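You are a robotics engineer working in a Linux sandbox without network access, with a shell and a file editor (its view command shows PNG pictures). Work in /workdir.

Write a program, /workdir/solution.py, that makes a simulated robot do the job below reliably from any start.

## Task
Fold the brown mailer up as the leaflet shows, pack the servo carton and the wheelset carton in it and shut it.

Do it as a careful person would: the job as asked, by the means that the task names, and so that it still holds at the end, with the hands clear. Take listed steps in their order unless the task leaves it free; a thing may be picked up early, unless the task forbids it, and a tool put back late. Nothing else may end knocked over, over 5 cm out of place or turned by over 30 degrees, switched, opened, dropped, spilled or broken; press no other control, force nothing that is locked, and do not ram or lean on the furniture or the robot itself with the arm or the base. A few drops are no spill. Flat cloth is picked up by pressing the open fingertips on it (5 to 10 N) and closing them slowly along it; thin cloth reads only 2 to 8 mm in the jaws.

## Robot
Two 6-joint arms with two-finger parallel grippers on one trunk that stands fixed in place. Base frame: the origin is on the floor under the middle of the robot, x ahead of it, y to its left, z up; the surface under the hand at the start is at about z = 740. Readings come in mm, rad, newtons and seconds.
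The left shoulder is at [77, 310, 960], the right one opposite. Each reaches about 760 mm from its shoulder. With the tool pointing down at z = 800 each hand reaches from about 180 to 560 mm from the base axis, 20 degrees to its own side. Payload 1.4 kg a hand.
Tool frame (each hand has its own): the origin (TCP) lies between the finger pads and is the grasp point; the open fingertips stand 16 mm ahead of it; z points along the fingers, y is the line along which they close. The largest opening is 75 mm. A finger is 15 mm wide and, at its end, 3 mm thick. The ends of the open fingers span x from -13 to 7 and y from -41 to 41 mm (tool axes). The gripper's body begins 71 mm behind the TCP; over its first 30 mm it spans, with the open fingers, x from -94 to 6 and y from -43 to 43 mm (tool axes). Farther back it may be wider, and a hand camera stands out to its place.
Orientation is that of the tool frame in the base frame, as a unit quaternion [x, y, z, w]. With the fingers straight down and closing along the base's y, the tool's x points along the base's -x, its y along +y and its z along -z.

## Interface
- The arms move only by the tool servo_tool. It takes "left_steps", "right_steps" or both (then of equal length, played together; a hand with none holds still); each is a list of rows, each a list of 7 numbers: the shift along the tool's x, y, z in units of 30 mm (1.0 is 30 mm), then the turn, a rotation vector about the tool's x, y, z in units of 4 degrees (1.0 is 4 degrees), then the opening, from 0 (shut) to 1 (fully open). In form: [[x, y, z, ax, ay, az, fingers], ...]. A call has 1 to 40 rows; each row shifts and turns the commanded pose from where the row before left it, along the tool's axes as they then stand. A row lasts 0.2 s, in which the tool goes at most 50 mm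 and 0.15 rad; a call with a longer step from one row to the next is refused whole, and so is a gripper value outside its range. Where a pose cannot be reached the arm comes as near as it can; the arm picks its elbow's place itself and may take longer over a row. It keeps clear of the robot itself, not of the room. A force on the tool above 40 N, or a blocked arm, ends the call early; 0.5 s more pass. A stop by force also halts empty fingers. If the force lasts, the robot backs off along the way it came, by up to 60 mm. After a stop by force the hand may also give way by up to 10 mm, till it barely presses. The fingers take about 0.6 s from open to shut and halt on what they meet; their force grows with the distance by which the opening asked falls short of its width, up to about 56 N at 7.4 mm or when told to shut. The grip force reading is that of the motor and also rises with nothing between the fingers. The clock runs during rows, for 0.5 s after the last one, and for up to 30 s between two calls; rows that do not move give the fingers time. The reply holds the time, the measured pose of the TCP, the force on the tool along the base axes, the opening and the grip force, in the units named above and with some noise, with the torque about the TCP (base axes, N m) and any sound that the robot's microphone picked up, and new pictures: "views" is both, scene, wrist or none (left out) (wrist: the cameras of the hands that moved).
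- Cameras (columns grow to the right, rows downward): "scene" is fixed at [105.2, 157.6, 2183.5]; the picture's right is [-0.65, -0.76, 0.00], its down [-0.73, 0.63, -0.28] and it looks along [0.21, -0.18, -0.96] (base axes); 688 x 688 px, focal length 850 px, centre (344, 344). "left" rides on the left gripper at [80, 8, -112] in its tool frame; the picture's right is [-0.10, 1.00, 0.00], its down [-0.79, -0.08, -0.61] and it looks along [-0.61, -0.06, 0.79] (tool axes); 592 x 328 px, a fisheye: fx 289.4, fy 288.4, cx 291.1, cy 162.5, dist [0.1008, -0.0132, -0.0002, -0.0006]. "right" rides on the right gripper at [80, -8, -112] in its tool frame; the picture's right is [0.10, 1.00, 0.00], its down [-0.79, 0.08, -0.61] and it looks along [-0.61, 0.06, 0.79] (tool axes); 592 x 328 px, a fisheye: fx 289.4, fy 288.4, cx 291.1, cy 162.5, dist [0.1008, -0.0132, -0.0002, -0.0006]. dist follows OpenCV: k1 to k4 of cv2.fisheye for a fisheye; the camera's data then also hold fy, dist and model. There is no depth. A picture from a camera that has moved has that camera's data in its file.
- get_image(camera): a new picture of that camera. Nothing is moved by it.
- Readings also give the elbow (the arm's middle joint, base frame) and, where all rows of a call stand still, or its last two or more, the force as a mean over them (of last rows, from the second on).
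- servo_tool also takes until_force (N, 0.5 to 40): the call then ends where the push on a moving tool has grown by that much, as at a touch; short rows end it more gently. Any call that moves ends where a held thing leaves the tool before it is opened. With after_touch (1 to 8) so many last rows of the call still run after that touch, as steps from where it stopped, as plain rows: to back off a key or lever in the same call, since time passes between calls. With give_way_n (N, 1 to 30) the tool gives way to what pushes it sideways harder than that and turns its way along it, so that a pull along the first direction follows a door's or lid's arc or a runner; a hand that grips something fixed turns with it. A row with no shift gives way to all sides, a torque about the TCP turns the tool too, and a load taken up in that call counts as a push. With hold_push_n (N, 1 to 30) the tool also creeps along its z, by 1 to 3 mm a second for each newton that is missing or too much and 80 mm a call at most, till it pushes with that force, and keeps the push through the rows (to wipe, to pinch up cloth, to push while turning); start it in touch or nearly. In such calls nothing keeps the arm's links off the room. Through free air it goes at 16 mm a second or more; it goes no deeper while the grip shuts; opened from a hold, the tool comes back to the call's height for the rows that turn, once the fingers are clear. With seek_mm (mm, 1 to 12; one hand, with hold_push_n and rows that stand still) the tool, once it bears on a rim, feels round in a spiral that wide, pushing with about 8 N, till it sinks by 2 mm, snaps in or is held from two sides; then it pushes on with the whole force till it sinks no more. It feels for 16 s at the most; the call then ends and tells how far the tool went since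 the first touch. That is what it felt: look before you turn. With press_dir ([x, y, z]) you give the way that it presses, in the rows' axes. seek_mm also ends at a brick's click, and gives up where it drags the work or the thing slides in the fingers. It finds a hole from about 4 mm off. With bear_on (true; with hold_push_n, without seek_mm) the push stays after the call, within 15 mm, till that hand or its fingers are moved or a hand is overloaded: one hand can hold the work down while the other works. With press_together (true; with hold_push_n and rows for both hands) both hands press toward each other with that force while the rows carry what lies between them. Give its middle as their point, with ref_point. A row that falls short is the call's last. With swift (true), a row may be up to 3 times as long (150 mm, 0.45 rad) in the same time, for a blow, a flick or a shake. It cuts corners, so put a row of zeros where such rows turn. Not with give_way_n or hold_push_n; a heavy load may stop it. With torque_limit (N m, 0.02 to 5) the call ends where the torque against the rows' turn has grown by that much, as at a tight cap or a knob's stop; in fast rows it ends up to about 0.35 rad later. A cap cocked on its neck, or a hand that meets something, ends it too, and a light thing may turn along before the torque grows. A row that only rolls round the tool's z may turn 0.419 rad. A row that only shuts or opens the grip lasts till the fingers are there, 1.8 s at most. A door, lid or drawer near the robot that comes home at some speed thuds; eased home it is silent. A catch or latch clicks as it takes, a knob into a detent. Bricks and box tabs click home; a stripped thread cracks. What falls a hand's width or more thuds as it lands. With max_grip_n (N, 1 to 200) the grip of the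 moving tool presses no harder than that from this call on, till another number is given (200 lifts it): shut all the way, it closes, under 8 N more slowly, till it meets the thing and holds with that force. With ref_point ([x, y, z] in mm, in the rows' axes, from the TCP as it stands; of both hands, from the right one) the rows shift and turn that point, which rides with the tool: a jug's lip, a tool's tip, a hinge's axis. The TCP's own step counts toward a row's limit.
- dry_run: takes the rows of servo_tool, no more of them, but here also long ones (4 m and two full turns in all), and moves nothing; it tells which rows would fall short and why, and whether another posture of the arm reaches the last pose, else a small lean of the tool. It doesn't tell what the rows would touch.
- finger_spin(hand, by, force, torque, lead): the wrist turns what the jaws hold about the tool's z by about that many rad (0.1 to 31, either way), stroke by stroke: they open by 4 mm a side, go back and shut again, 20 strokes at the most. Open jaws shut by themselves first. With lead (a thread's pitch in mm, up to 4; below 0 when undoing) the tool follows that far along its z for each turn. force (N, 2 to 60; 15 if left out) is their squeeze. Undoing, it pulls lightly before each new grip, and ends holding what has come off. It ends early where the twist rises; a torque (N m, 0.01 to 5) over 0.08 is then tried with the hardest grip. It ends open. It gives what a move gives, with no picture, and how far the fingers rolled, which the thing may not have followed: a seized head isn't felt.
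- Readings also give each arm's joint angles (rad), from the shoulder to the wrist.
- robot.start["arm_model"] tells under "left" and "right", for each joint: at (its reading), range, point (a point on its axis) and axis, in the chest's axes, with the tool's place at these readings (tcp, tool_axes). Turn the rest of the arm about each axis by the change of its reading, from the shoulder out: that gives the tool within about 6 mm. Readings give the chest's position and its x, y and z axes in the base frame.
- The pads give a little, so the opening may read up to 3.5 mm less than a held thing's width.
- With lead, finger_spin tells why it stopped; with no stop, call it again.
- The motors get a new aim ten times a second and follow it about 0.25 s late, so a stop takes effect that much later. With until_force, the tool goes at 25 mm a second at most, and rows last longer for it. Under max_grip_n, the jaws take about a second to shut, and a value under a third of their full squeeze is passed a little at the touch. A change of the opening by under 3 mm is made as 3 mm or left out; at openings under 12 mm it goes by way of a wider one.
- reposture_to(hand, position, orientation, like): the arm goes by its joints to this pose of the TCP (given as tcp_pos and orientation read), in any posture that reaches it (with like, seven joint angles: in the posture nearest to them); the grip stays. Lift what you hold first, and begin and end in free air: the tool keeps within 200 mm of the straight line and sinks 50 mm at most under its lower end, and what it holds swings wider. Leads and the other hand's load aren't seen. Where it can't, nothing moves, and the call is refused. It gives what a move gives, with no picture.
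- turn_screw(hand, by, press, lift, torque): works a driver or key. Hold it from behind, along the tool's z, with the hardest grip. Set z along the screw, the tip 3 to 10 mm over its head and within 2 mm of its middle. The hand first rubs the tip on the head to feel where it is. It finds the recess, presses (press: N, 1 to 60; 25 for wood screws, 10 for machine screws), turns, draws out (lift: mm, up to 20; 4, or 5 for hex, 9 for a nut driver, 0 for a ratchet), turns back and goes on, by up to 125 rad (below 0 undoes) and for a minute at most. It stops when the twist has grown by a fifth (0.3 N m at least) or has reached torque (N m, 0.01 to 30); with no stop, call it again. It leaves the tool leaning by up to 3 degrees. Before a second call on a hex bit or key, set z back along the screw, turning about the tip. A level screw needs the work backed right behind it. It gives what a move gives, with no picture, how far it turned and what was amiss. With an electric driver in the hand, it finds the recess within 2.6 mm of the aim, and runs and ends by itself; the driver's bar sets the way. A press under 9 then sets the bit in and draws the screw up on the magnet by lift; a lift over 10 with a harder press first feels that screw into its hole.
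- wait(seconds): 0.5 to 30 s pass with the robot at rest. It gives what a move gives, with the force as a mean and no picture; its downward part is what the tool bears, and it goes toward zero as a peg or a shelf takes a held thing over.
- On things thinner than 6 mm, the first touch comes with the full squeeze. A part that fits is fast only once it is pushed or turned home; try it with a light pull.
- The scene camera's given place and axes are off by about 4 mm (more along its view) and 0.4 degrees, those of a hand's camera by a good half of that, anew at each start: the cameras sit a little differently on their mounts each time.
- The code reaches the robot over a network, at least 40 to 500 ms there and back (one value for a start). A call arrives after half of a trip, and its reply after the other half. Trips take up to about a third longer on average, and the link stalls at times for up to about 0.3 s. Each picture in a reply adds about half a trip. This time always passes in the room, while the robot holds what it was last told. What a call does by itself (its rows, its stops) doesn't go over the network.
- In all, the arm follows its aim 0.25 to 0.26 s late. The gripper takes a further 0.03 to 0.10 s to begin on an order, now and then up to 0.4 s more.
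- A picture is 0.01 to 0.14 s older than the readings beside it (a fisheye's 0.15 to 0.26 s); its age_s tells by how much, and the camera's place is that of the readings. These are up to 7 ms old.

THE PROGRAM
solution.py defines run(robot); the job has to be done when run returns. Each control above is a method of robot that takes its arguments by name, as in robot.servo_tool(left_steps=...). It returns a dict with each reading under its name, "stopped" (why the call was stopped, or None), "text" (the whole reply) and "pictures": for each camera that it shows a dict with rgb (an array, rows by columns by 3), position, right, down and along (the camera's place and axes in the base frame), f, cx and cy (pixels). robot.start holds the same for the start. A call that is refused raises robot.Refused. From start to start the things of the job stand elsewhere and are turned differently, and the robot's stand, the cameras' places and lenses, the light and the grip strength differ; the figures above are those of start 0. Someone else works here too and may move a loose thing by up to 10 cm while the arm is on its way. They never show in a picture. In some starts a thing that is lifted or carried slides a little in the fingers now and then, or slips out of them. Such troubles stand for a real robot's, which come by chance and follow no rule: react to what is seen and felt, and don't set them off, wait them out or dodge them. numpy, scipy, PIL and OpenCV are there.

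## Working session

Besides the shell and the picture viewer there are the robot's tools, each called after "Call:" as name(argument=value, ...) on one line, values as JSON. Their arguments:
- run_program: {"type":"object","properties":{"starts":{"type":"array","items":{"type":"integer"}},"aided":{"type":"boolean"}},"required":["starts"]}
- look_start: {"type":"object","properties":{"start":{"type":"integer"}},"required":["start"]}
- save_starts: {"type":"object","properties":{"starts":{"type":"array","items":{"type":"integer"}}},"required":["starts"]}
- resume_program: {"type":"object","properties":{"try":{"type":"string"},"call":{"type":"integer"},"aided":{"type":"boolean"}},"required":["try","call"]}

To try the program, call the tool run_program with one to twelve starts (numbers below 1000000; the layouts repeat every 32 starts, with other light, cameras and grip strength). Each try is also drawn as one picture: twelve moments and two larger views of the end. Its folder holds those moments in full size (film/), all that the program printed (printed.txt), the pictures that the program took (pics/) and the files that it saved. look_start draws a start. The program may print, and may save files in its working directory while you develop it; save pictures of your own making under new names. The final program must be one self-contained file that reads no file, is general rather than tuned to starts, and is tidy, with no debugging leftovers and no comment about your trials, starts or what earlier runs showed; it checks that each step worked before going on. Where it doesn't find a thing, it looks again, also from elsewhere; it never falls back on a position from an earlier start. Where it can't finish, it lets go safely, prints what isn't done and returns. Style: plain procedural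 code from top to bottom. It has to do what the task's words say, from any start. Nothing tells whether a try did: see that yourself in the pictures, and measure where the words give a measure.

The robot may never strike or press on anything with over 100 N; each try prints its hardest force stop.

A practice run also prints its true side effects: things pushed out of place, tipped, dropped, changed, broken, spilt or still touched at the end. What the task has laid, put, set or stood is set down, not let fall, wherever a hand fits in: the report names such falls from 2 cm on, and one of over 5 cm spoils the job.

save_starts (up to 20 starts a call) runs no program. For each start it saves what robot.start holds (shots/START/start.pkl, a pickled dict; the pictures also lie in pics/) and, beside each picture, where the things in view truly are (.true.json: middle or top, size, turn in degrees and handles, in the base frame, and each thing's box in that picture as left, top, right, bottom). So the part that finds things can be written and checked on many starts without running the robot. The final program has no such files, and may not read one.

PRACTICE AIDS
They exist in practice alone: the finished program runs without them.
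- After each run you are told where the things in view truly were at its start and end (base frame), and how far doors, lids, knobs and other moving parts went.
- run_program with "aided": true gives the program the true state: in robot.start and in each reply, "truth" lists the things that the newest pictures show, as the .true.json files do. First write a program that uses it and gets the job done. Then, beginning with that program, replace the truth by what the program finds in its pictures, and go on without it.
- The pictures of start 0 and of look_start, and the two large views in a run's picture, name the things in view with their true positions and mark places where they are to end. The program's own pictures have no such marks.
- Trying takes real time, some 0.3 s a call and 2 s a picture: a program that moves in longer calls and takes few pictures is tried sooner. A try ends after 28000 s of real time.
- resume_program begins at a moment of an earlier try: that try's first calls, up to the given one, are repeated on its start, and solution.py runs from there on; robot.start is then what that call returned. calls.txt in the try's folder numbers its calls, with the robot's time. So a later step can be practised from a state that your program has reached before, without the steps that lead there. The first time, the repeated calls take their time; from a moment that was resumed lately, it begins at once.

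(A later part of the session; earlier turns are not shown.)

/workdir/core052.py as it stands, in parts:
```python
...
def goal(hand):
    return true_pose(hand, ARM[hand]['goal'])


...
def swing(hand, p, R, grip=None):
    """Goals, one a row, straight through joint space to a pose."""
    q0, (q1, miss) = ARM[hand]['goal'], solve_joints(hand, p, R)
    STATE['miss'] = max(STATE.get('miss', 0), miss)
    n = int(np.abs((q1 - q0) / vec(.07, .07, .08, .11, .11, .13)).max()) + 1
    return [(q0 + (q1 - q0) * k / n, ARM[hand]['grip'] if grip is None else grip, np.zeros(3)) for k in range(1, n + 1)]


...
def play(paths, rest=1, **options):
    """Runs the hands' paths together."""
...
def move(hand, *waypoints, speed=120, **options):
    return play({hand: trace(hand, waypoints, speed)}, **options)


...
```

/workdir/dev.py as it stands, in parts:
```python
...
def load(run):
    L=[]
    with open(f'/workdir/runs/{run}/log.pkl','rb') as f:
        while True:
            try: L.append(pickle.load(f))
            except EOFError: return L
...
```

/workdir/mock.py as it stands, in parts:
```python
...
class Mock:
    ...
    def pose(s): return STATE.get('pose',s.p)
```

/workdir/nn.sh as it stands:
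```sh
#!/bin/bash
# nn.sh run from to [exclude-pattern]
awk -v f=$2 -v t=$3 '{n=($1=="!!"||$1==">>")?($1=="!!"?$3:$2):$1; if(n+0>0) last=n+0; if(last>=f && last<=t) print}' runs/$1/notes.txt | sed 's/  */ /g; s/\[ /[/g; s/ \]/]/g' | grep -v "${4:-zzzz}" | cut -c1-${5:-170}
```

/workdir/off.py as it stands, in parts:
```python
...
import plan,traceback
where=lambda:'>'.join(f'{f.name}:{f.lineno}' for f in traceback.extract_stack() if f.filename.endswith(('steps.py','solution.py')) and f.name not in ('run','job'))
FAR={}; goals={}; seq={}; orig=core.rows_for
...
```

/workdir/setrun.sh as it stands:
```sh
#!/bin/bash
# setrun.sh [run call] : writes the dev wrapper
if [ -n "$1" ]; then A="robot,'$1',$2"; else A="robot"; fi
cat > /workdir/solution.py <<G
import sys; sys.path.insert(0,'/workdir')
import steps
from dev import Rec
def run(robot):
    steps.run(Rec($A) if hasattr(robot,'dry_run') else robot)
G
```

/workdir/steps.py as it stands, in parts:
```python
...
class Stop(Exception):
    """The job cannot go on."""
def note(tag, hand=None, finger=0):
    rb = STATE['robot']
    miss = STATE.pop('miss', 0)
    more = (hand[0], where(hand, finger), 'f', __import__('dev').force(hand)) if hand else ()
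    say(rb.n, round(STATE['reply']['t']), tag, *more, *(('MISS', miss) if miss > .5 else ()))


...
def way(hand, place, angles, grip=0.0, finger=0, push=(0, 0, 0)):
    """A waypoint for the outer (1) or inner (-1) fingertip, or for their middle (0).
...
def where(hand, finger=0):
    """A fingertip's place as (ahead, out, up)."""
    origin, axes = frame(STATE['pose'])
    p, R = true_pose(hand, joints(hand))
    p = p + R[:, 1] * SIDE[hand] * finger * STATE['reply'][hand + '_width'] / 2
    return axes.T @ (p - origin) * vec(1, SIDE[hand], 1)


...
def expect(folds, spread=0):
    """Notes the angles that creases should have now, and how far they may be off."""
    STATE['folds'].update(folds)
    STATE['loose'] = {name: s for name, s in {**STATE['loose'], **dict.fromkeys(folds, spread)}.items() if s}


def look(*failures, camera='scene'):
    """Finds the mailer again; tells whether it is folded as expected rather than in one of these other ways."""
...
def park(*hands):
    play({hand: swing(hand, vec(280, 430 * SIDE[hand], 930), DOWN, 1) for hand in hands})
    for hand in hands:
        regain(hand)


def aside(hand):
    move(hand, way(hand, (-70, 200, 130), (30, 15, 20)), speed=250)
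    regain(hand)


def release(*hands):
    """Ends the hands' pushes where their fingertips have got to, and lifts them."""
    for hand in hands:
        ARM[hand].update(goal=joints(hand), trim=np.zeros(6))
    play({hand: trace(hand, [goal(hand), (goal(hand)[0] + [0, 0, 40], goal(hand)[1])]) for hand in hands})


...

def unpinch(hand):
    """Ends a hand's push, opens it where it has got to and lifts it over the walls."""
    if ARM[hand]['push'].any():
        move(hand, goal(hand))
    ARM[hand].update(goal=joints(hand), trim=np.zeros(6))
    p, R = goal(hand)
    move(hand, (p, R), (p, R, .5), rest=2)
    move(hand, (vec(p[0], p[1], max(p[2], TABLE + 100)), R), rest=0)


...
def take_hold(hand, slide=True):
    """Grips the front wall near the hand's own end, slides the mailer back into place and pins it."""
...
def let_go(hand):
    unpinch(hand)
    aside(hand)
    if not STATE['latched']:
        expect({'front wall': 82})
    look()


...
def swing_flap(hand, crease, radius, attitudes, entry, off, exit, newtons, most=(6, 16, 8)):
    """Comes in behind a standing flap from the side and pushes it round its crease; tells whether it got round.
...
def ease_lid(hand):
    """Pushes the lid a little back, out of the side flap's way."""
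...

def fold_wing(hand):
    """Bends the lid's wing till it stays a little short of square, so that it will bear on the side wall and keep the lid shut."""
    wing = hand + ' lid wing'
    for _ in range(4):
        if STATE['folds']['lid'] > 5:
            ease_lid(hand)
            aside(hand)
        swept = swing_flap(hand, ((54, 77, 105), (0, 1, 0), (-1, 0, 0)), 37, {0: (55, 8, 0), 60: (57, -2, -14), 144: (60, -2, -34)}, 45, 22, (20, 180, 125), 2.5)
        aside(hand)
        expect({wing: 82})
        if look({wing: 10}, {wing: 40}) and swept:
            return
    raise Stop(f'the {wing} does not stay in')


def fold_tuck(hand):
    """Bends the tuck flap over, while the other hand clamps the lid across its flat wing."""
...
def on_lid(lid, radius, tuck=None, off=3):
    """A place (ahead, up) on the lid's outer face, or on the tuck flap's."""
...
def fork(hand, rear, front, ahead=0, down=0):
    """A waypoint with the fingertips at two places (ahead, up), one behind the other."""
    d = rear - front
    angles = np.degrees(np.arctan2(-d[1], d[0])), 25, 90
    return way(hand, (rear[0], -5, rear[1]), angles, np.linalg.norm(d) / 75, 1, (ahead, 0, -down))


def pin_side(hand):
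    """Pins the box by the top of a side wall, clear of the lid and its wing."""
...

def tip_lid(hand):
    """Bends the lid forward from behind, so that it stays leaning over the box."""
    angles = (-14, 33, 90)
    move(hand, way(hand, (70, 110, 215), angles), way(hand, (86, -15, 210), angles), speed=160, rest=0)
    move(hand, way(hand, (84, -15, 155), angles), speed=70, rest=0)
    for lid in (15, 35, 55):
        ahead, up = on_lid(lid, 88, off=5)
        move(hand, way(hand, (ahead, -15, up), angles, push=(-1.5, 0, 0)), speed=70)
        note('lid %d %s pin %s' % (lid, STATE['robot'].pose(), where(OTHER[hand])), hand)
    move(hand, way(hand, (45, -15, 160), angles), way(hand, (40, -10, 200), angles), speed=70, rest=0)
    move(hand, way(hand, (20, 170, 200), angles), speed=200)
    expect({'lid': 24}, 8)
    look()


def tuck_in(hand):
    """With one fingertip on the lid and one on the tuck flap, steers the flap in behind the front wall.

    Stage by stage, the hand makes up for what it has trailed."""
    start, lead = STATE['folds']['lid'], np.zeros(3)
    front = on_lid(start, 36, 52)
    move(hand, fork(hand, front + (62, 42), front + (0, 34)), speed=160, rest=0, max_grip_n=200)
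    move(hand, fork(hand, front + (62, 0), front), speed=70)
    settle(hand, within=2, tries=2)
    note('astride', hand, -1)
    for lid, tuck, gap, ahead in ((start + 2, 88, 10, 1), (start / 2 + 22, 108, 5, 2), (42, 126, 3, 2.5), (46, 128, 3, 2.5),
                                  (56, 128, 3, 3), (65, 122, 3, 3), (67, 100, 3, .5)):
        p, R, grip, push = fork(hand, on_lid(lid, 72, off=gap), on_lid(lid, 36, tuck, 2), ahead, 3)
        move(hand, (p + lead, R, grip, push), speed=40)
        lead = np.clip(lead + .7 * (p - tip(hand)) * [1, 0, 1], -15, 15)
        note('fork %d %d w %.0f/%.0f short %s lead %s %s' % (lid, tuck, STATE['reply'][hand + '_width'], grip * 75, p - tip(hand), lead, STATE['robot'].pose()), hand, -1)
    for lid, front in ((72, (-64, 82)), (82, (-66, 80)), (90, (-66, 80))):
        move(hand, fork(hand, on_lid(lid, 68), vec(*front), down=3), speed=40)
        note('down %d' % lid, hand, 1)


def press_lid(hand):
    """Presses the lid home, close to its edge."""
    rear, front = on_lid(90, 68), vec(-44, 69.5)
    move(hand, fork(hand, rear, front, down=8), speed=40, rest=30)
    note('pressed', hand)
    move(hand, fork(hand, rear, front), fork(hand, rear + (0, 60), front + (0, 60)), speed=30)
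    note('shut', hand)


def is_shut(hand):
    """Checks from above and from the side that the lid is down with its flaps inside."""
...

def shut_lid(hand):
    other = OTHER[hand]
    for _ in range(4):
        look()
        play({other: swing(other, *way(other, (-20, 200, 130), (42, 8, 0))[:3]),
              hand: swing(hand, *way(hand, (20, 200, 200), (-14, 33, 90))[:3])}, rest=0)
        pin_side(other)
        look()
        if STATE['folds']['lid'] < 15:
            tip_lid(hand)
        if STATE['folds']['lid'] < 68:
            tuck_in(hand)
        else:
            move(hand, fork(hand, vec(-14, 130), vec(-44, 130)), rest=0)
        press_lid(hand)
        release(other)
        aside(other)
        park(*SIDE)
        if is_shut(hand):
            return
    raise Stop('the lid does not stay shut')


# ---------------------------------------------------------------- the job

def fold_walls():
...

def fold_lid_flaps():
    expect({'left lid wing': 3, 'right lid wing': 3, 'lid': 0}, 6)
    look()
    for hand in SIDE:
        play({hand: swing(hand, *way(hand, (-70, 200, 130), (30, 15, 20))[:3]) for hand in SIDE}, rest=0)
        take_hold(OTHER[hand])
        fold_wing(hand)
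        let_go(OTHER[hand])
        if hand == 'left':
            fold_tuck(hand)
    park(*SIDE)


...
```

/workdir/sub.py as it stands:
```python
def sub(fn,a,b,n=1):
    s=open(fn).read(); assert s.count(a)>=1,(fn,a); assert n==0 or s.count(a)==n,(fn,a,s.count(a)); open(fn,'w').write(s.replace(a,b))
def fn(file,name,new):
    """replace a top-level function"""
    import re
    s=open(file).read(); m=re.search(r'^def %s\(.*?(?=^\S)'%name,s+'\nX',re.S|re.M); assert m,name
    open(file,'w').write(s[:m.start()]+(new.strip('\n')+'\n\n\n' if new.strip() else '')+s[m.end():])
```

```bash
cd /workdir && cat > e1.py <<'E'
from sub import *
f='steps.py'
fn(f,'fold_wing','''
def fold_wing(hand, top=163):
    """Bends the lid's wing far enough over to stay square; short of that, it would land on the side wall."""
    other, wing = OTHER[hand], hand + ' lid wing'
    play({hand: swing(hand, *way(hand, (-70, 200, 130), (30, 15, 20))[:3]) for hand in SIDE}, rest=0)
    take_hold(other)
    for _ in range(4):
        if STATE['folds']['lid'] > 5:
            ease_lid(hand)
            aside(hand)
        swept = swing_flap(hand, ((54, 77, 105), (0, 1, 0), (-1, 0, 0)), 37, {0: (55, 8, 0), 60: (57, -2, -14), top: (60, -2, -38)},
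                           45, 22, (20, 180, 125), 2.5)
        aside(hand)
        expect({wing: 90})
        if look({wing: 10}) and swept:
            let_go(other)
            return
    raise Stop(f'the {wing} does not stay in')
''')
fn(f,'fold_lid_flaps','''
def fold_lid_flaps():
    expect({'left lid wing': 3, 'right lid wing': 3, 'lid': 0}, 6)
    look()
    fold_wing('left')
    fold_tuck('left')
    fold_wing('right')
    park(*SIDE)
''')
fn(f,'tip_lid','''
def tip_lid(hand):
    """Bends the lid forward from behind, so that it stays leaning over the box; tells whether its wings went in."""
    angles = (-14, 33, 90)
    move(hand, way(hand, (70, 110, 215), angles), way(hand, (86, -15, 210), angles), speed=160, rest=0)
    move(hand, way(hand, (84, -15, 155), angles), speed=70, rest=0)
    for lid in (15, 35, 55):
        ahead, up = on_lid(lid, 88, off=5)
        move(hand, way(hand, (ahead, -15, up), angles, push=(-1.5, 0, 0)), speed=70)
        note('lid %d %s pin %s' % (lid, STATE['robot'].pose(), where(OTHER[hand])), hand)
    went = where(hand)[2] < 138
    move(hand, way(hand, (45, -15, 160), angles), way(hand, (40, -10, 200), angles), speed=70, rest=0)
    move(hand, way(hand, (20, 170, 200), angles), speed=200)
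    expect({'lid': 24 if went else 7}, 8)
    look()
    return went
''')
sub(f,"(42, 126, 3, 2.5), (46, 128, 3, 2.5),","(42, 120, 3, 2.5), (47, 123, 3, 2.5),")
sub(f,"(56, 128, 3, 3), (65, 122, 3, 3)","(56, 123, 3, 3), (65, 118, 3, 3)")
sub(f,"""STATE['robot'].pose()), hand, -1)
""","""STATE['robot'].pose()), hand, -1)
        if np.linalg.norm(p - tip(hand)) > 22:
            return False
""")
sub(f,"""        note('down %d' % lid, hand, 1)
""","""        note('down %d' % lid, hand, 1)
    return True
""")
fn(f,'shut_lid','''
def shut_lid(hand):
    other = OTHER[hand]
    for _ in range(5):
        look()
        play({other: swing(other, *way(other, (-20, 200, 130), (42, 8, 0))[:3]),
              hand: swing(hand, *way(hand, (20, 200, 200), (-14, 33, 90))[:3])}, rest=0)
        pin_side(other)
        look()
        wings_in = STATE['folds']['lid'] > 16 or tip_lid(hand)
        if wings_in and (STATE['folds']['lid'] > 68 or tuck_in(hand)):
            press_lid(hand)
        unpinch(hand)
        release(other)
        aside(other)
        park(*SIDE)
        if not wings_in:
            look()
            for side in SIDE:
                fold_wing(side, 172)
            park(*SIDE)
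        elif is_shut(hand):
            return
    raise Stop('the lid does not stay shut')
''')
sub(f,"""    rear, front = on_lid(90, 68), vec(-44, 69.5)
""","""    rear, front = on_lid(90, 68), vec(-44, 69.5)
    if where(hand)[2] > 110:
        move(hand, fork(hand, rear + (0, 60), front + (0, 60)), rest=0)
""")
sub(f,"""    move(hand, fork(hand, rear, front), fork(hand, rear + (0, 60), front + (0, 60)), speed=30)
    note('shut', hand)
""","")
sub(f,"        unpinch(hand)\n        release(other)\n        aside(other)\n        park(*SIDE)\n        if not wings_in","        if tip(hand)[2] < TABLE + 180:\n            move(hand, goal(hand), (goal(hand)[0] + [0, 0, 8], goal(hand)[1], .85), (goal(hand)[0] + [-10, 0, 70], goal(hand)[1]), speed=50)\n        note('shut', hand)\n        release(other)\n        aside(other)\n        park(*SIDE)\n        if not wings_in")
E
python3 e1.py && python3 off.py 395,34,-73 - 417,0,0 | grep "REACH\|BODY\|GAP\|STOP\|Done\|Error" | head; ./setrun.sh 052_start25 421
```

```text
Done: the mailer is folded, packed and shut.
```

Call:
resume_program(try="052_start25", call=421, aided=true)

```text
start 25: the program ran to its end; ended at 967 s after 117 calls; force stops 0; side effects: none; picture: runs/054_start25/film.png
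truly, at the start (base frame, mm): brown mailer middle [462.0, -204.0, 741.0], turned -121.0 degrees; servo carton middle [500.0, 124.0, 750.0], turned -105.0 degrees; brown mailer inside top [465.0, -206.0, 743.0], turned -121.0 degrees; wheelset carton middle [443.0, -469.0, 749.0], turned 156.0 degrees; brown mailer right inner wall middle [363.0, -368.0, 741.0], turned to 0.0 degrees (shut 90.0, open 0.0); brown mailer right wall top middle [381.0, -338.0, 741.0], turned to 0.0 degrees (shut 90.0, open 0.0); brown mailer right outer wall middle [399.0, -307.0, 741.0], turned to -0.0 degrees (shut 90.0, open 0.0); brown mailer right back ear middle [478.0, -341.0, 741.0], turned to 0.0 degrees (shut 90.0, open 0.0); brown mailer right front ear middle [333.0, -253.0, 741.0], turned to -0.0 degrees (shut 90.0, open 0.0)
truly, at the end (base frame, mm): brown mailer middle [416.0, 4.0, 741.0], turned -89.0 degrees; servo carton middle [411.0, 31.0, 753.0], turned 2.0 degrees; wheelset carton middle [415.0, -22.0, 752.0], turned -180.0 degrees; brown mailer left wall top middle [414.0, 89.0, 807.0], turned to 88.9 degrees (shut 90.0, open 0.0); brown mailer right wall top middle [418.0, -81.0, 807.0], turned to 81.7 degrees (shut 90.0, open 0.0); brown mailer left outer wall middle [414.0, 92.0, 774.0], turned to 89.6 degrees (shut 90.0, open 0.0); brown mailer right outer wall middle [418.0, -85.0, 774.0], turned to 89.6 degrees (shut 90.0, open 0.0); brown mailer left inner wall middle [414.0, 85.0, 775.0], turned to 90.5 degrees (shut 90.0, open 0.0); brown mailer right inner wall middle [418.0, -77.0, 776.0], turned to 97.6 degrees (shut 90.0, open 0.0); brown mailer right lid wing middle [420.0, -72.0, 780.0], turned to 91.8 degrees (shut 90.0, open 0.0)
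truly, parts that move: brown mailer right inner wall turns from 90 (shut) to 0 (open) degrees: 0 at the start, 0 to 97.6 on the way, 97.6 at the end; brown mailer right wall top turns from 90 (shut) to 0 (open) degrees: 0 at the start, 0 to 81.8 on the way, 81.7 at the end; brown mailer right outer wall turns from 90 (shut) to 0 (open) degrees: -0 at the start, -0 to 89.6 on the way, 89.6 at the end; brown mailer right back ear turns from 90 (shut) to 0 (open) degrees: 0 at the start, 0 to 0 on the way, 0 at the end; brown mailer right front ear turns from 90 (shut) to 0 (open) degrees: -0 at the start, -0 to -0 on the way, -0 at the end; brown mailer front wall turns from 90 (shut) to 0 (open) degrees: 89.8 at the start, 89.2 to 91.2 on the way, 89.3 at the end; brown mailer back wall turns from 90 (shut) to 0 (open) degrees: 89.5 at the start, 88.1 to 91.2 on the way, 91 at the end; brown mailer right lid wing turns from 90 (shut) to 0 (open) degrees: 1.1 at the start, 0.4 to 155.7 on the way, 91.8 at the end
Done: the mailer is folded, packed and shut.
```

```bash
cd /workdir && ./nn.sh 054_start25 433 545 "[0-9] polar" 190 | grep -v "~ [A-Z]*=[0-9]*$" | cut -c1-150 | awk '/flap polar|pinned/{p=1} p' | sed 's/| LBE.*//' | tail -48; python3 sheet.py 054_start25 528 540 sr 3
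```

```text
459 821 flap polar 116 47 l [10.5 -2.9 150.5] f [0.9 1.9 1.]
461 ~ L=-3
462 ~ L=-1
466 look [418.2 0.7 0.7] err [2.2 -0.3 -0.3] wrong 0 [180] l=1 rlw=1 | FW=90.2 LBE=89.5 LIW=90.5 LLW=88.2 LOW=89.6 LWT=88.8 RIW=97.5 ROW=89.6 RWT=81.8
474 848 pinched 2.5 l [-52.5 50.9 46.5] f [-0.5 0.6 1.7] MISS 3.3
476 look [418.2 1. 0.7] err [2.2 0. -0.3] wrong 0 [] l=1 rlw=2 | BW=89.8 FW=89.9 LBE=89.5 LIW=90.5 LLW=88.2 LOW=89.6 LWT=88.8 RIW=97.5 ROW=89.6 RWT=81
481 ~ RLW=12 BW=91 L=4
482 ~ RLW=17 FW=91 L=6
483 ~ RLW=29 L=8 TF=63
484 ~ RLW=84 FW=90 L=-1
488 ~ RLW=155 BW=89 L=-3
489 871 flap polar 156 39 r [38.1 41.6 102.8] f [1.2 -0.3 0.2]
490 ~ RLW=92 L=-1
492 look [418.6 3.7 1.] err [2.6 -0.3 -0.] wrong 0 [276] l=-1 | BW=89.2 FW=89.3 LBE=89.5 LIW=90.5 LLW=88.2 LOW=89.6 LWT=88.8 RIW=97.5 ROW=89.6 RWT=81.
497 look [418.6 3.7 1.] err [2.6 -0.3 -0.] wrong 0 [] l=-1 | FW=89.3 LBE=89.5 LIW=90.5 LLW=88.2 LOW=89.6 LWT=88.8 RIW=97.5 RLW=91.8 ROW=89.6 RWT=81.8 
499 look [418.6 3.7 1.] err [2.6 -0.3 -0.] wrong 0 [] l=-1 
506 899 pinned l [-4.4 84.4 59.3] f [-0.9 1. -15.3]
507 look [418.9 4. 1.2] err [2.9 0. 0.2] wrong 0 [] l=-1 | BW=89.3 FW=89.4 LBE=90.0 LIW=90.5 LLW=88.2 LOW=90.4 LWT=88.8 RIW=97.5 RLW=91.8 RWT=81.8 TF=
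510 ~ BW=91 L=14
510 905 lid 15 [416. 4. 1.] pin [-4.5 83.7 59.3] r [38. -14.4 149.3] f [-1.2 -0.5 -0.4]
511 906 lid 35 [416. 4. 1.] pin [-4.5 83.7 59.3] r [16.1 -15.2 142.4] f [-2.2 -0.4 -0.5]
512 908 lid 55 [416. 4. 1.] pin [-4.6 83.5 59.5] r [-8.9 -14.9 123.4] f [-1.5 -0.8 -1.4]
515 look [417.3 4. 0.8] err [1.3 0. -0.2] wrong 0 [] l=26 | BW=90.9 FW=89.4 LBE=90.0 LIW=90.5 LLW=88.3 LOW=90.4 LWT=88.8 lid=22.9 RIW=97.6 RLW=91.8 RO
519 918 astride r [-26. -5.2 172.3] f [0. 0.1 0.6]
520 ~ L=31 TF=90
520 919 fork 27 88 w 59/58 short [1.6 -0.5 7.1] lead [1.1 0. 4.9] [416. 4. 1.] r [-29.7 -5.5 138.7] f [0.9 1. 0.1]
521 ~ L=40 TF=101
521 922 fork 34 108 w 46/46 short [3.4 4.8 3.6] lead [3.5 0. 7.5] [416. 4. 1.] r [-32.3 -0.4 121.9] f [1.9 0.1 -0.9]
522 ~ L=46 TF=111
522 923 fork 42 120 w 38/39 short [3.8 5.1 1.2] lead [6.1 0. 8.3] [416. 4. 1.] r [-32.6 0. 110.2] f [3. -0.1 -1.7]
523 ~ L=48 TF=118
523 925 fork 47 123 w 37/37 short [0.3 4.7 -0.4] lead [6.3 0. 8.1] [416. 4. 1.] r [-31.1 -0.2 103.7] f [2.9 -0.2 -1.7]
524 ~ L=56 TF=121
524 927 fork 56 123 w 37/37 short [-0.9 5. -0.] lead [5.7 0. 8.1] [416. 4. 1.] r [-34.6 0.2 89.7] f [3.1 -0.2 -1.2]
525 ~ L=63 TF=122
525 928 fork 65 118 w 40/40 short [-4.7 5. -0.5] lead [2.3 0. 7.7] [416. 4. 1.] r [-36.3 0.2 75.2] f [1.9 0.1 -1.9]
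526 ~ L=62 TF=110
526 930 fork 67 100 w 48/48 short [-4.8 1.7 -2.8] lead [-1. 0. 5.8] [416. 4. 1.] r [-47.4 -3.3 75.4] f [-1.8 0.8 -0.6]
527 933 down 72 r [4.9 -7.8 95.2] f [-2.5 0.4 -1.7]
528 ~ L=80 TF=99
528 934 down 82 r [-1.4 -7.8 78.1] f [-1.9 0.8 -0.3]
529 ~ L=89 TF=91
529 936 down 90 r [-1.9 -7.4 69.9] f [-1.5 0.6 -0.6]
530 ~ L=91 TF=88
530 944 pressed r [-29.7 -5.4 65.4] f [-0.5 0.8 -5.3]
531 947 shut r [-39.6 -5.2 133.1] f [-0.3 0.5 1.9]
535 look [418.1 3.7 0.8] err [2.1 -0.3 -0.2] wrong 0 [109, 635, 45] 
537 look [418.8 2.6 1.4] err [2.8 -1.4 0.4] wrong 237 [27, 237, 28755] | BW=91.0 FW=89.3 LIW=90.5 LOW=89.6 LWT=88.9 lid=91.4 RIW=97.6 RLW=91.8 ROW=89.
```

View /workdir/v/a.png

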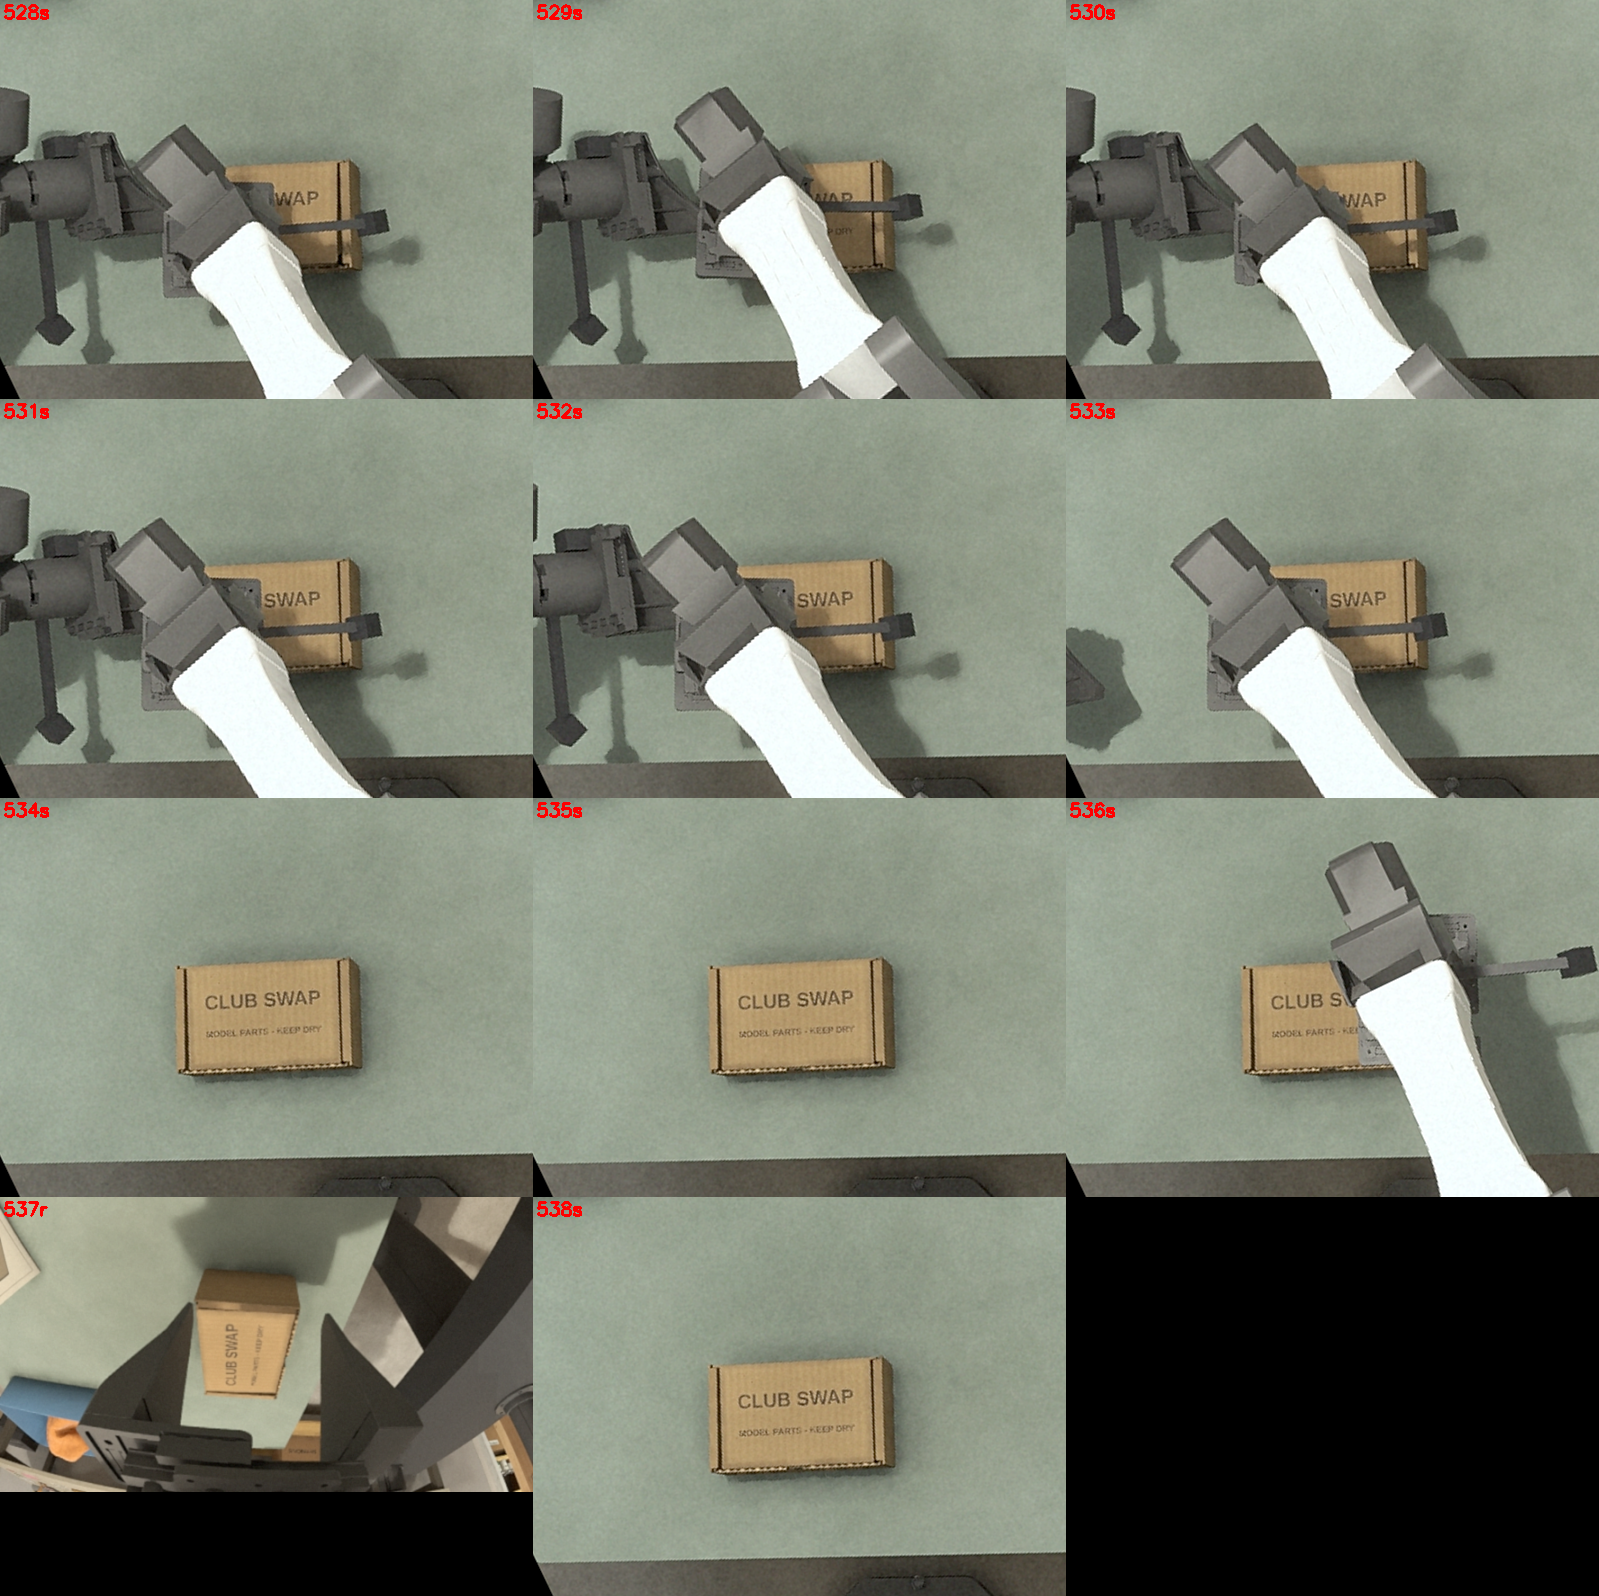

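```bash
cd /workdir && cat > e1.py <<'E'
from sub import *
f='steps.py'
sub(f,"start, lead = STATE['folds']['lid'], np.zeros(3)","start, lead = STATE['folds']['lid'] - 1, np.zeros(3)")
sub(f,"front = on_lid(start, 36, 52)","front = on_lid(start, 34, 52)")
sub(f,"on_lid(lid, 36, tuck, 2), ahead, 3)","on_lid(lid, 34 if ahead else 29, tuck, 2), ahead, 3)")
sub(f,"(65, 118, 3, 3), (67, 100, 3, .5))","(65, 118, 3, 3), (69, 102, 3, 0))")
sub(f,"((72, (-64, 82)), (82, (-66, 80)), (90, (-66, 80)))","((75, (-60, 84)), (83, (-64, 82)), (90, (-64, 80)))")
E
python3 e1.py; ./nn.sh 052_start19 150 560 "polar\|~\|roll\|edge\|before\|under\|slid\|nudged\|eased" 175 | sed 's/ f \[.*//; s/err \[[^]]*\] //' | head -120
```

```text
167 look [418. 0.5 -0.7] wrong 17 [723] bw=80 | BW=80.1 FW=91.0 lid=3.6 RBE=89.5 RFE=88.0
172 look [417.5 0.8 -0.5] wrong 6 [] bw=80 | RBE=89.5 RFE=88.0
179 398 pinched 2.7 r [-61. 51.8 44.1]
181 look [420.6 1.7 -1.] wrong 0 [] bw=78 | BW=78.6 FW=89.7 lid=3.6 RBE=89.4 RFE=88.0
215 look [419.9 2. -0.7] wrong 0 [985] bw=81 | BW=80.5 FW=90.3 LFE=86.6 lid=4.7 RBE=89.4 RFE=87.9
217 look [419.9 2. -0.7] wrong 1 [] bw=81 | BW=80.5 FW=90.3 lid=4.7 RBE=89.4 RFE=87.9
224 look [422.2 -1.8 -2.9] wrong 30 [] bw=80 | BW=79.6 FW=91.0 LFE=86.6 LIW=16.1 LWT=9.0 lid=4.6 RBE=89.4 RFE=87.9
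236 506 squeezed 35: 8.7 gf 35.2 l [18.3 83.9 10.]
241 look [427. -3.2 -3.6] wrong 1 [] bw=82 | BW=80.8 FW=91.0 LBE=89.9 LFE=89.9 LIW=119.6 LOW=90.4 LWT=60.0 lid=4.5 RFE=87.9
247 526 ear pinched 2.3 r [33.7 87.3 41.4]
249 look [427.4 -3.5 -4.2] wrong 3 [] bw=83 | BW=81.1 FW=90.9 LBE=89.9 LFE=89.9 LIW=119.4 LOW=90.4 LWT=60.2 RBE=90.2 RFE=87.9
251 532 righted r [21.4 87.5 34.1]
259 look [427. -2.6 -6.] wrong 0 [] bw=90 | BW=90.9 FW=82.4 LBE=89.7 LFE=89.7 LIW=114.7 LOW=90.2 LWT=65.2 lid=1.9
266 561 pinched 2.7 r [-62.1 50.6 44.6]
268 look [427.8 -1.8 -6.] wrong 0 [] bw=90 | BW=90.7 FW=90.5 LBE=89.8 LFE=89.8 LIW=114.7 LOW=90.2 LWT=65.1 RBE=88.7 RFE=87.9
269 566 palm 8 w 8.9 gf 10.6 lean 48.4 F 24 l [23.8 85.7 20.1]
270 568 palm 14 w 8.9 gf 10.8 lean 48.3 F 28 l [22.9 85.7 18.6]
271 571 palm 20 w 8.9 gf 11.4 lean 47.6 F 31 l [19.2 87.6 12.3]
272 573 palm 26 w 8.9 gf 10.7 lean 47.0 F 36 l [16.4 87.2 9.4]
274 578 squeezed 35: 8.7 gf 28.3 l [30.2 83. 18.4]
279 look [434.5 -3.8 -7.1] wrong 23 [] bw=87 | BW=87.6 FW=90.4 LBE=89.5 LFE=89.5 LIW=110.9 LOW=90.0 LWT=69.2 lid=1.9
285 597 ear pinched 2.1 r [32.7 86.2 42.1]
287 look [435. -3.8 -6.8] wrong 9 [] bw=86 | BW=87.0 LBE=89.6 LFE=89.6 LIW=111.3 LOW=90.0 LWT=68.7 RBE=91.0 RFE=87.9
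289 604 righted r [25. 87.1 36.1]
297 look [435.8 -3.5 -7.4] wrong 0 [] bw=88 | BW=91.3 FW=82.9 LBE=89.7 LFE=89.7 LIW=113.3 LOW=90.1 LWT=66.6
304 633 pinched 2.7 r [-61.7 53. 44.1]
306 look [436.7 -2.7 -7.7] wrong 0 [] bw=89 | BW=91.2 FW=90.4 LBE=89.6 LFE=89.6 LIW=113.3 LOW=90.1 LWT=66.7 RBE=89.5 RFE=87.9
307 638 palm 8 w 8.6 gf 34.8 lean 48.5 F 22 l [25.8 84.8 20.6]
308 640 palm 14 w 8.6 gf 34.8 lean 48.4 F 27 l [25. 84.5 19.6]
309 642 palm 20 w 8.6 gf 34.4 lean 47.4 F 29 l [20.1 86.6 12.2]
310 645 palm 26 w 8.6 gf 34.9 lean 46.9 F 36 l [17.9 87. 9.3]
312 650 squeezed 35: 8.6 gf 34.7 l [32.4 82.5 18.5]
317 look [441.4 -4.5 -8.9] wrong 36 [] bw=85 | BW=88.5 FW=91.1 LBE=89.6 LFE=89.6 LIW=113.3 LOW=90.1 LWT=66.6 lid=-1.9
323 668 ear pinched 2.1 r [30.6 87.1 41.1]
325 look [441.4 -4.8 -9.2] wrong 4 [] bw=84 | BW=89.2 LBE=89.7 LFE=89.7 LIW=114.0 LOW=90.1 LWT=65.9 RBE=90.0 RFE=87.9
327 675 righted r [25.6 87.5 35.6]
335 look [441.1 -4.5 -9.4] wrong 0 [] bw=88 | BW=91.3 FW=82.6 LBE=89.7 LFE=89.7 LIW=114.3 LOW=90.2 LWT=65.6
342 704 pinched 2.7 r [-61.7 51.6 45.3]
344 look [442.1 -3.3 -9.7] wrong 4 [] bw=88 | BW=91.2 FW=90.8 LBE=89.7 LFE=89.7 LIW=114.2 LOW=90.2 LWT=65.7 RBE=89.5 RFE=87.8
345 709 palm 8 w 8.6 gf 25.6 lean 48.9 F 23 l [27.9 84.3 21.3]
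346 711 palm 14 w 8.6 gf 26.7 lean 48.8 F 26 l [26.2 83.7 19.6]
347 713 palm 20 w 8.7 gf 25.8 lean 47.7 F 28 l [21.2 85.5 12.]
348 716 palm 26 w 8.7 gf 25.9 lean 47.4 F 33 l [19.4 85.2 10.]
350 720 squeezed 35: 8.6 gf 29.8 l [31.7 83.1 19.2]
358 look [442.3 -3. -9.7] wrong 917 [-5078, -7138, -7577] bw=76 low=52 lwt=49 liw=62 | LBE=87.5 LFE=86.6 LIW=71.9 LOW=51.5 LWT=40.6 RBE=89.5 RFE=87.8
365 756 pinched 2.7 r [-53.7 48.5 47.6]
371 look [421.2 -2.9 -0.4] wrong 1 [] bw=73 low=51 lwt=52 liw=63 | BW=75.9 FW=89.4 LFE=86.6 LIW=71.7 LWT=40.5 RBE=89.4 RFE=87.8
379 783 squeezed 35: 17.5 gf 31.0 l [16.1 79.3 10.7]
381 788 squeezed 35: 12.3 gf 26.5 l [18.2 81.8 10.6]
383 793 squeezed 35: 8.6 gf 35.6 l [20. 83.3 10.3]
388 look [425. -4.5 -1.8] wrong 21 [] bw=78 | BW=80.5 FW=89.2 LBE=90.0 LFE=89.9 LIW=120.9 LOW=90.4 LWT=58.7 RFE=87.8
394 812 ear pinched 2.3 r [37.4 86.6 43.2]
396 look [424.8 -4.5 -3.6] wrong 13 [] bw=79 | BW=81.1 FW=89.2 LBE=89.9 LFE=89.9 LIW=119.8 LOW=90.4 LWT=59.7 RBE=89.0 RFE=87.8
398 819 righted r [24.3 88.3 35.5]
406 look [426.9 -2.5 -6.4] wrong 0 [] bw=87 | BW=90.5 FW=82.7 LBE=89.6 LFE=89.6 LIW=110.9 LOW=90.0 LWT=69.1
413 848 pinched 2.7 r [-60.1 50.8 46.3]
415 look [428. -3.4 -6.4] wrong 0 [] bw=88 | BW=90.4 FW=90.7 LBE=89.6 LFE=89.6 LIW=111.4 LOW=90.0 LWT=68.7 RBE=88.4 RFE=87.8
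416 853 palm 8 w 8.6 gf 28.2 lean 47.5 F 26 l [21.2 83.9 19.]
417 855 palm 14 w 8.6 gf 28.5 lean 47.5 F 30 l [21. 84.1 17.6]
418 858 palm 20 w 8.6 gf 27.9 lean 46.6 F 31 l [15.7 85.4 10.4]
419 860 palm 26 w 8.6 gf 28.1 lean 46.3 F 36 l [14.4 85.6 8.9]
421 865 squeezed 35: 8.7 gf 30.0 l [27.7 82.4 18.5]
426 look [433.3 -5. -7.7] wrong 46 [] bw=86 | BW=89.2 FW=90.7 LBE=89.6 LFE=89.6 LIW=111.5 LOW=90.0 LWT=68.5
431 883 ear pinched 2.3 r [34.1 86.8 43.4]
433 look [434.5 -5.8 -7.7] wrong 8 [] bw=86 | BW=89.1 LBE=89.6 LFE=89.6 LIW=112.0 LOW=90.1 LWT=68.0 RBE=90.5 RFE=87.8
435 890 righted r [26.7 87.1 37.2]
443 look [434.5 -5.2 -8.1] wrong 5 [] bw=88 | BW=91.2 FW=82.4 LBE=89.7 LFE=89.7 LIW=114.8 LOW=90.2 LWT=65.0
450 919 pinched 2.7 r [-61.3 49.7 45.9]
452 look [434.5 -5.2 -8.1] wrong 0 [] bw=88 | BW=91.1 FW=90.4 LBE=89.7 LFE=89.7 LIW=115.0 LOW=90.2 LWT=64.9 RBE=89.5 RFE=87.8
453 924 palm 8 w 9.1 gf 9.7 lean 49.0 F 21 l [28.1 83.7 20.6]
454 926 palm 14 w 8.9 gf 9.7 lean 49.0 F 26 l [27.2 84. 19.6]
455 928 palm 20 w 9.1 gf 9.6 lean 48.1 F 28 l [22.7 85.4 12.3]
456 930 palm 26 w 9.1 gf 9.9 lean 47.5 F 32 l [20.8 86.1 9.8]
 >> 457 ['heard: click, click']
458 935 squeezed 35: 8.9 gf 27.7 l [32.6 83.3 18.4]
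466 look [436.1 -5.2 -8.5] wrong 0 [1362, 245, 171] bw=85 | LBE=89.5 LFE=89.5 LIW=96.6 LOW=89.6 LWT=82.7 RBE=89.5 RFE=87.8
473 964 pinched 2.7 l [-54.8 48.9 47.4]
479 look [430.1 1.1 -1.7] wrong 461 [] | BW=88.7 FW=90.5 LBE=89.5 LFE=89.5 LIW=96.6 LOW=89.6 LWT=82.7 RBE=89.4 RFE=87.8
507 look [431.6 0.3 -2.3] wrong 669 [542] | BW=88.7 FW=89.5 LBE=89.5 LFE=89.5 LIW=96.7 LOW=89.6 LWT=82.6 RFE=88.0
512 look [425.2 0.2 -0.3] wrong 0 [] l=-2 | BW=87.7 FW=89.5 LBE=89.5 LFE=89.5 LIW=96.7 LOW=89.6 LWT=82.6
519 look [425.5 2.4 1.8] wrong 0 [] l=-1 | BW=88.1 FW=89.6 LBE=89.5 LFE=89.5 LIW=96.7 LOW=89.6 LWT=82.6 RIW=21.9 RWT=3.5
531 1077 squeezed 35: 8.6 gf 36.0 r [22. 86.8 9.4]
534 1084 palm 8 w 9.1 gf 9.3 lean 49.1 F 20 r [29.6 86.4 19.1]
 >> 535 ['heard: click, click']
535 1087 palm 14 w 9.1 gf 9.6 lean 49.2 F 22 r [29.4 86.9 17.5]
536 1089 palm 20 w 9.1 gf 9.7 lean 48.5 F 27 r [25.3 88.3 12.5]
538 1094 squeezed 35: 8.9 gf 28.4 r [29.8 85.9 15.8]
546 look [425.2 2.4 0.7] wrong 0 [1253, 279, 223] l=-0 | LBE=89.5 LFE=89.5 LIW=96.7 LOW=89.6 LWT=82.6 RBE=89.5 RFE=89.5 RIW=98.2 ROW=89.6 RWT=81.1
549 1116 hover [400. 400. 0.] [391.7 399.6 -0.3]
552 1124 took 42.9 9.3
554 look [425.2 2.4 0.7] wrong 0 [] l=-0 | BW=89.2 FW=89.7 LIW=96.7 LOW=89.6 LWT=82.6 RFE=89.5 ROW=89.6 RWT=81.1
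558 1136 put 42.9 l [4.9 27.3 17.]
```

```bash
cd /workdir && cat > t2.py <<'E'
import dev,sys,re,numpy as np
for run in sys.argv[1:]:
    L=dev.load(run); print('==',run)
    notes=open(f'runs/{run}/notes.txt').read().split('\n')
    for ln in notes:
        m=re.match(r'(\d+) \d+ (palm 8) .* ([lr]) \[',ln)
        if not m: continue
        n=int(m[1]); side='left' if m[3]=='l' else 'right'; row=[]
        for i in range(n-1,n+6):
            nm,kw,r=L[i]
            t={x['name'].replace('brown mailer ',''):x.get('now') for x in r.get('truth') or []}
            g=lambda k:('%.0f'%t[k] if t.get(k) is not None else '-')
            if nm!='servo_tool': continue
            row.append(f"{g(side+' wall top')}/{g(side+' inner wall')}/{g(side+' outer wall')} B{g('back wall')}F{g('front wall')} w{r[side+'_width']:.1f}g{r[side+'_grip_force']:.0f}"+('*'*r['text'].count('click')))
        print(n,side[0],' | '.join(row))
E
python3 t2.py 052_start19 052_start2 052_start13 052_start25 049_start15
```

```text
== 052_start19
269 l 68/112/90 B91F91 w8.9g11 | 69/111/90 B91F91 w8.9g11 | 70/110/90 B91F91 w8.9g11 | 71/109/90 B91F91 w8.9g11 | 71/109/90 B90F91 w9.1g12 | 70/110/90 B88F90 w8.7g28
307 l 67/113/90 B91F91 w8.6g35 | 67/113/90 B91F91 w8.6g35 | 67/113/90 B91F91 w8.6g34 | 68/112/90 B91F91 w8.6g35 | 68/112/90 B91F91 w8.6g35 | 67/113/90 B89F91 w8.6g35
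345 l 66/114/90 B91F91 w8.6g26 | 67/113/90 B91F91 w8.6g27 | 68/112/90 B91F91 w8.7g26 | 68/112/90 B91F91 w8.7g26 | 68/112/90 B91F91 w8.7g26 | 67/113/90 B88F91 w8.6g30
416 l 69/111/90 B90F91 w8.6g28 | 69/111/90 B90F91 w8.6g28 | 69/111/90 B90F91 w8.6g28 | 70/110/90 B90F91 w8.6g28 | 70/110/90 B90F91 w8.7g28 | 69/111/90 B89F91 w8.7g30
453 l 69/111/90 B91F91 w9.1g10 | 70/110/90 B91F91 w8.9g10 | 71/109/90 B91F91 w9.1g10 | 71/109/90 B91F91 w9.1g10 | 84/96/90 B91F91 w9.3g10** | 84/96/90 B89F91 w8.9g28
534 r 59/121/90 B88F90 w8.9g10 | 73/108/90 B88F91 w9.1g9 | 80/100/90 B89F91 w9.1g10** | 82/99/90 B89F91 w9.1g10 | 82/98/90 B89F90 w9.3g10 | 82/98/90 B89F90 w8.9g28 | 81/98/90 B89F90 w37.8g0
== 052_start2
266 r -/120/- B89F83 w8.4g37 | -/119/- B89F84 w8.4g36 | -/118/- B89F88 w8.4g37 | -/118/- B89F90 w8.4g38 | -/118/- B89F91 w8.4g36 | -/118/- B89F90 w8.4g37
304 r -/111/- B91F91 w9.2g9 | -/109/- B91F91 w9.2g8 | -/102/- B91F91 w9.2g10 | -/100/- B91F91 w9.2g9** | -/99/- B91F90 w9.2g9 | -/99/- B89F90 w8.8g30
386 l 74/106/90 B88F91 w8.8g19 | 83/98/90 B89F91 w9.0g19** | 85/96/90 B89F91 w9.0g20 | 90/90/90 B89F91 w9.0g20 | 90/90/90 B89F91 w9.0g20 | 90/90/90 B89F91 w8.6g36 | 89/90/90 B89F91 w37.6g0
== 052_start13
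286 r 80/100/90 B90F91 w9.2g8** | 81/99/90 B90F91 w9.2g9 | 82/98/90 B90F91 w9.2g8 | 82/98/90 B90F90 w9.2g9 | 82/98/90 B89F90 w8.8g30 | 81/98/90 B89F90 w37.8g0
369 l 82/99/90 B89F89 w9.0g17 | 85/95/90 B89F91 w9.1g18 | 88/93/90 B89F91 w9.1g18 | 90/90/90 B89F91 w9.1g18 | 90/90/90 B89F90 w9.1g18 | 90/90/90 B89F90 w8.8g31 | 89/90/90 B89F90 w37.8g0
== 052_start25
275 r 70/110/90 B91F90 w9.3g8 | 70/110/90 B91F90 w9.3g8 | 83/98/90 B91F90 w9.3g8** | 83/97/90 B91F90 w9.3g9 | 83/97/90 B89F90 w9.0g31 | 82/97/90 B89F90 w37.8g0
355 l 82/99/90 B89F89 w9.3g10 | 90/90/90 B89F91 w9.3g10 | 90/90/90 B89F91 w9.3g10 | 90/90/90 B89F91 w9.3g10 | 90/90/90 B89F90 w9.3g10 | 90/90/90 B89F90 w8.7g35 | 89/90/90 B89F90 w37.8g0
== 049_start15
261 r 50/122/90 B79F82 w15.6g6 | 55/121/90 B79F- w12.3g6 | 60/120/90 B80F- w9.6g8 | 63/116/90 B81F- w9.6g8 | 67/112/90 B81F- w9.5g8 | 67/113/90 B81F- w9.6g9 | 68/112/90 B87F- w9.0g32
284 r 65/115/90 B81F90 w9.0g9 | 68/112/90 B82F91 w9.1g10 | 69/111/90 B82F91 w9.1g10 | 70/110/90 B82F91 w9.1g10 | 71/109/90 B82F91 w9.1g10 | 79/102/90 B82F90 w9.4g11 | 78/102/90 B83F90 w8.8g31
306 r 78/102/90 B91F- w9.4g7 | 81/100/90 B91F- w9.4g8** | 82/98/90 B91F- w9.4g8 | 85/96/90 B91F- w9.4g8 | 85/95/90 B91F- w9.5g8 | 85/95/90 B91F- w8.8g31 | 84/95/90 B91F- w38.0g0
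357 l 82/98/90 B89F90 w9.0g20 | 83/97/90 B89F91 w9.0g21 | 85/96/90 B89F91 w9.0g20 | 86/94/90 B89F91 w9.0g20 | 87/94/90 B89F91 w9.0g21 | 87/94/90 B89F91 w8.8g33 | 86/93/90 B89F91 w37.8g0
```

```bash
cd /workdir && python3 - <<'E'
import dev
for run,a,b in (('052_start19',250,270),('052_start19',288,308),('052_start2',380,388),('052_start25',350,356)):
    L=dev.load(run); print(run)
    for i in range(a,b):
        n,kw,r=L[i]
        if n!='servo_tool': continue
        if 'left_steps' in kw: print(' ',i,'rows',len(kw['left_steps']),'g',round(kw['left_steps'][0][6],2),round(kw['left_steps'][-1][6],2),'max',kw.get('max_grip_n'),'->',r['left_width'],r['left_grip_force'])
        elif 'max_grip_n' in kw: print('   (right max',kw['max_grip_n'],')',r['left_width'],r['left_grip_force'])
E
```

```text
052_start19
  250 rows 3 g 0.19 0.19 max None -> 14.6 0.5
  252 rows 5 g 0.2 0.2 max None -> 14.6 0.9
  253 rows 7 g 0.0 0.0 max 8 -> 8.9 10.2
  254 rows 7 g 0.0 0.0 max 25 -> 8.7 23.6
   (right max 30 ) 8.7 23.3
  269 rows 8 g 0.0 0.0 max 8 -> 8.9 10.6
052_start19
  288 rows 4 g 0.1 0.19 max None -> 13.9 0.1
  290 rows 5 g 0.2 0.2 max None -> 14.1 0.4
  291 rows 7 g 0.0 0.0 max 8 -> 8.7 21.3
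  292 rows 7 g 0.0 0.0 max 25 -> 8.6 35.0
   (right max 30 ) 8.6 35.0
  307 rows 8 g 0.0 0.0 max 8 -> 8.6 34.8
052_start2
  380 rows 8 g 0.8 0.7 max 200 -> 53.4 0.6
  381 rows 6 g 0.67 0.55 max 200 -> 41.2 1.1
  382 rows 4 g 0.5 0.41 max 200 -> 29.2 1.3
  383 rows 9 g 0.21 0.0 max 35 -> 8.6 33.2
  384 rows 5 g 0.2 0.2 max None -> 14.6 0.5
  385 rows 7 g 0.0 0.0 max 8 -> 8.8 19.2
  386 rows 8 g 0.0 0.0 max 8 -> 9.0 19.1
  387 rows 7 g 0.0 0.0 max 8 -> 9.0 19.8
052_start25
  350 rows 6 g 0.67 0.55 max 200 -> 40.6 1.3
  351 rows 4 g 0.5 0.41 max 200 -> 30.4 1.0
  352 rows 9 g 0.21 0.0 max 35 -> 8.7 33.6
  353 rows 5 g 0.2 0.2 max None -> 14.6 0.3
  354 rows 7 g 0.0 0.0 max 8 -> 9.3 9.9
  355 rows 8 g 0.0 0.0 max 8 -> 9.3 9.6
```

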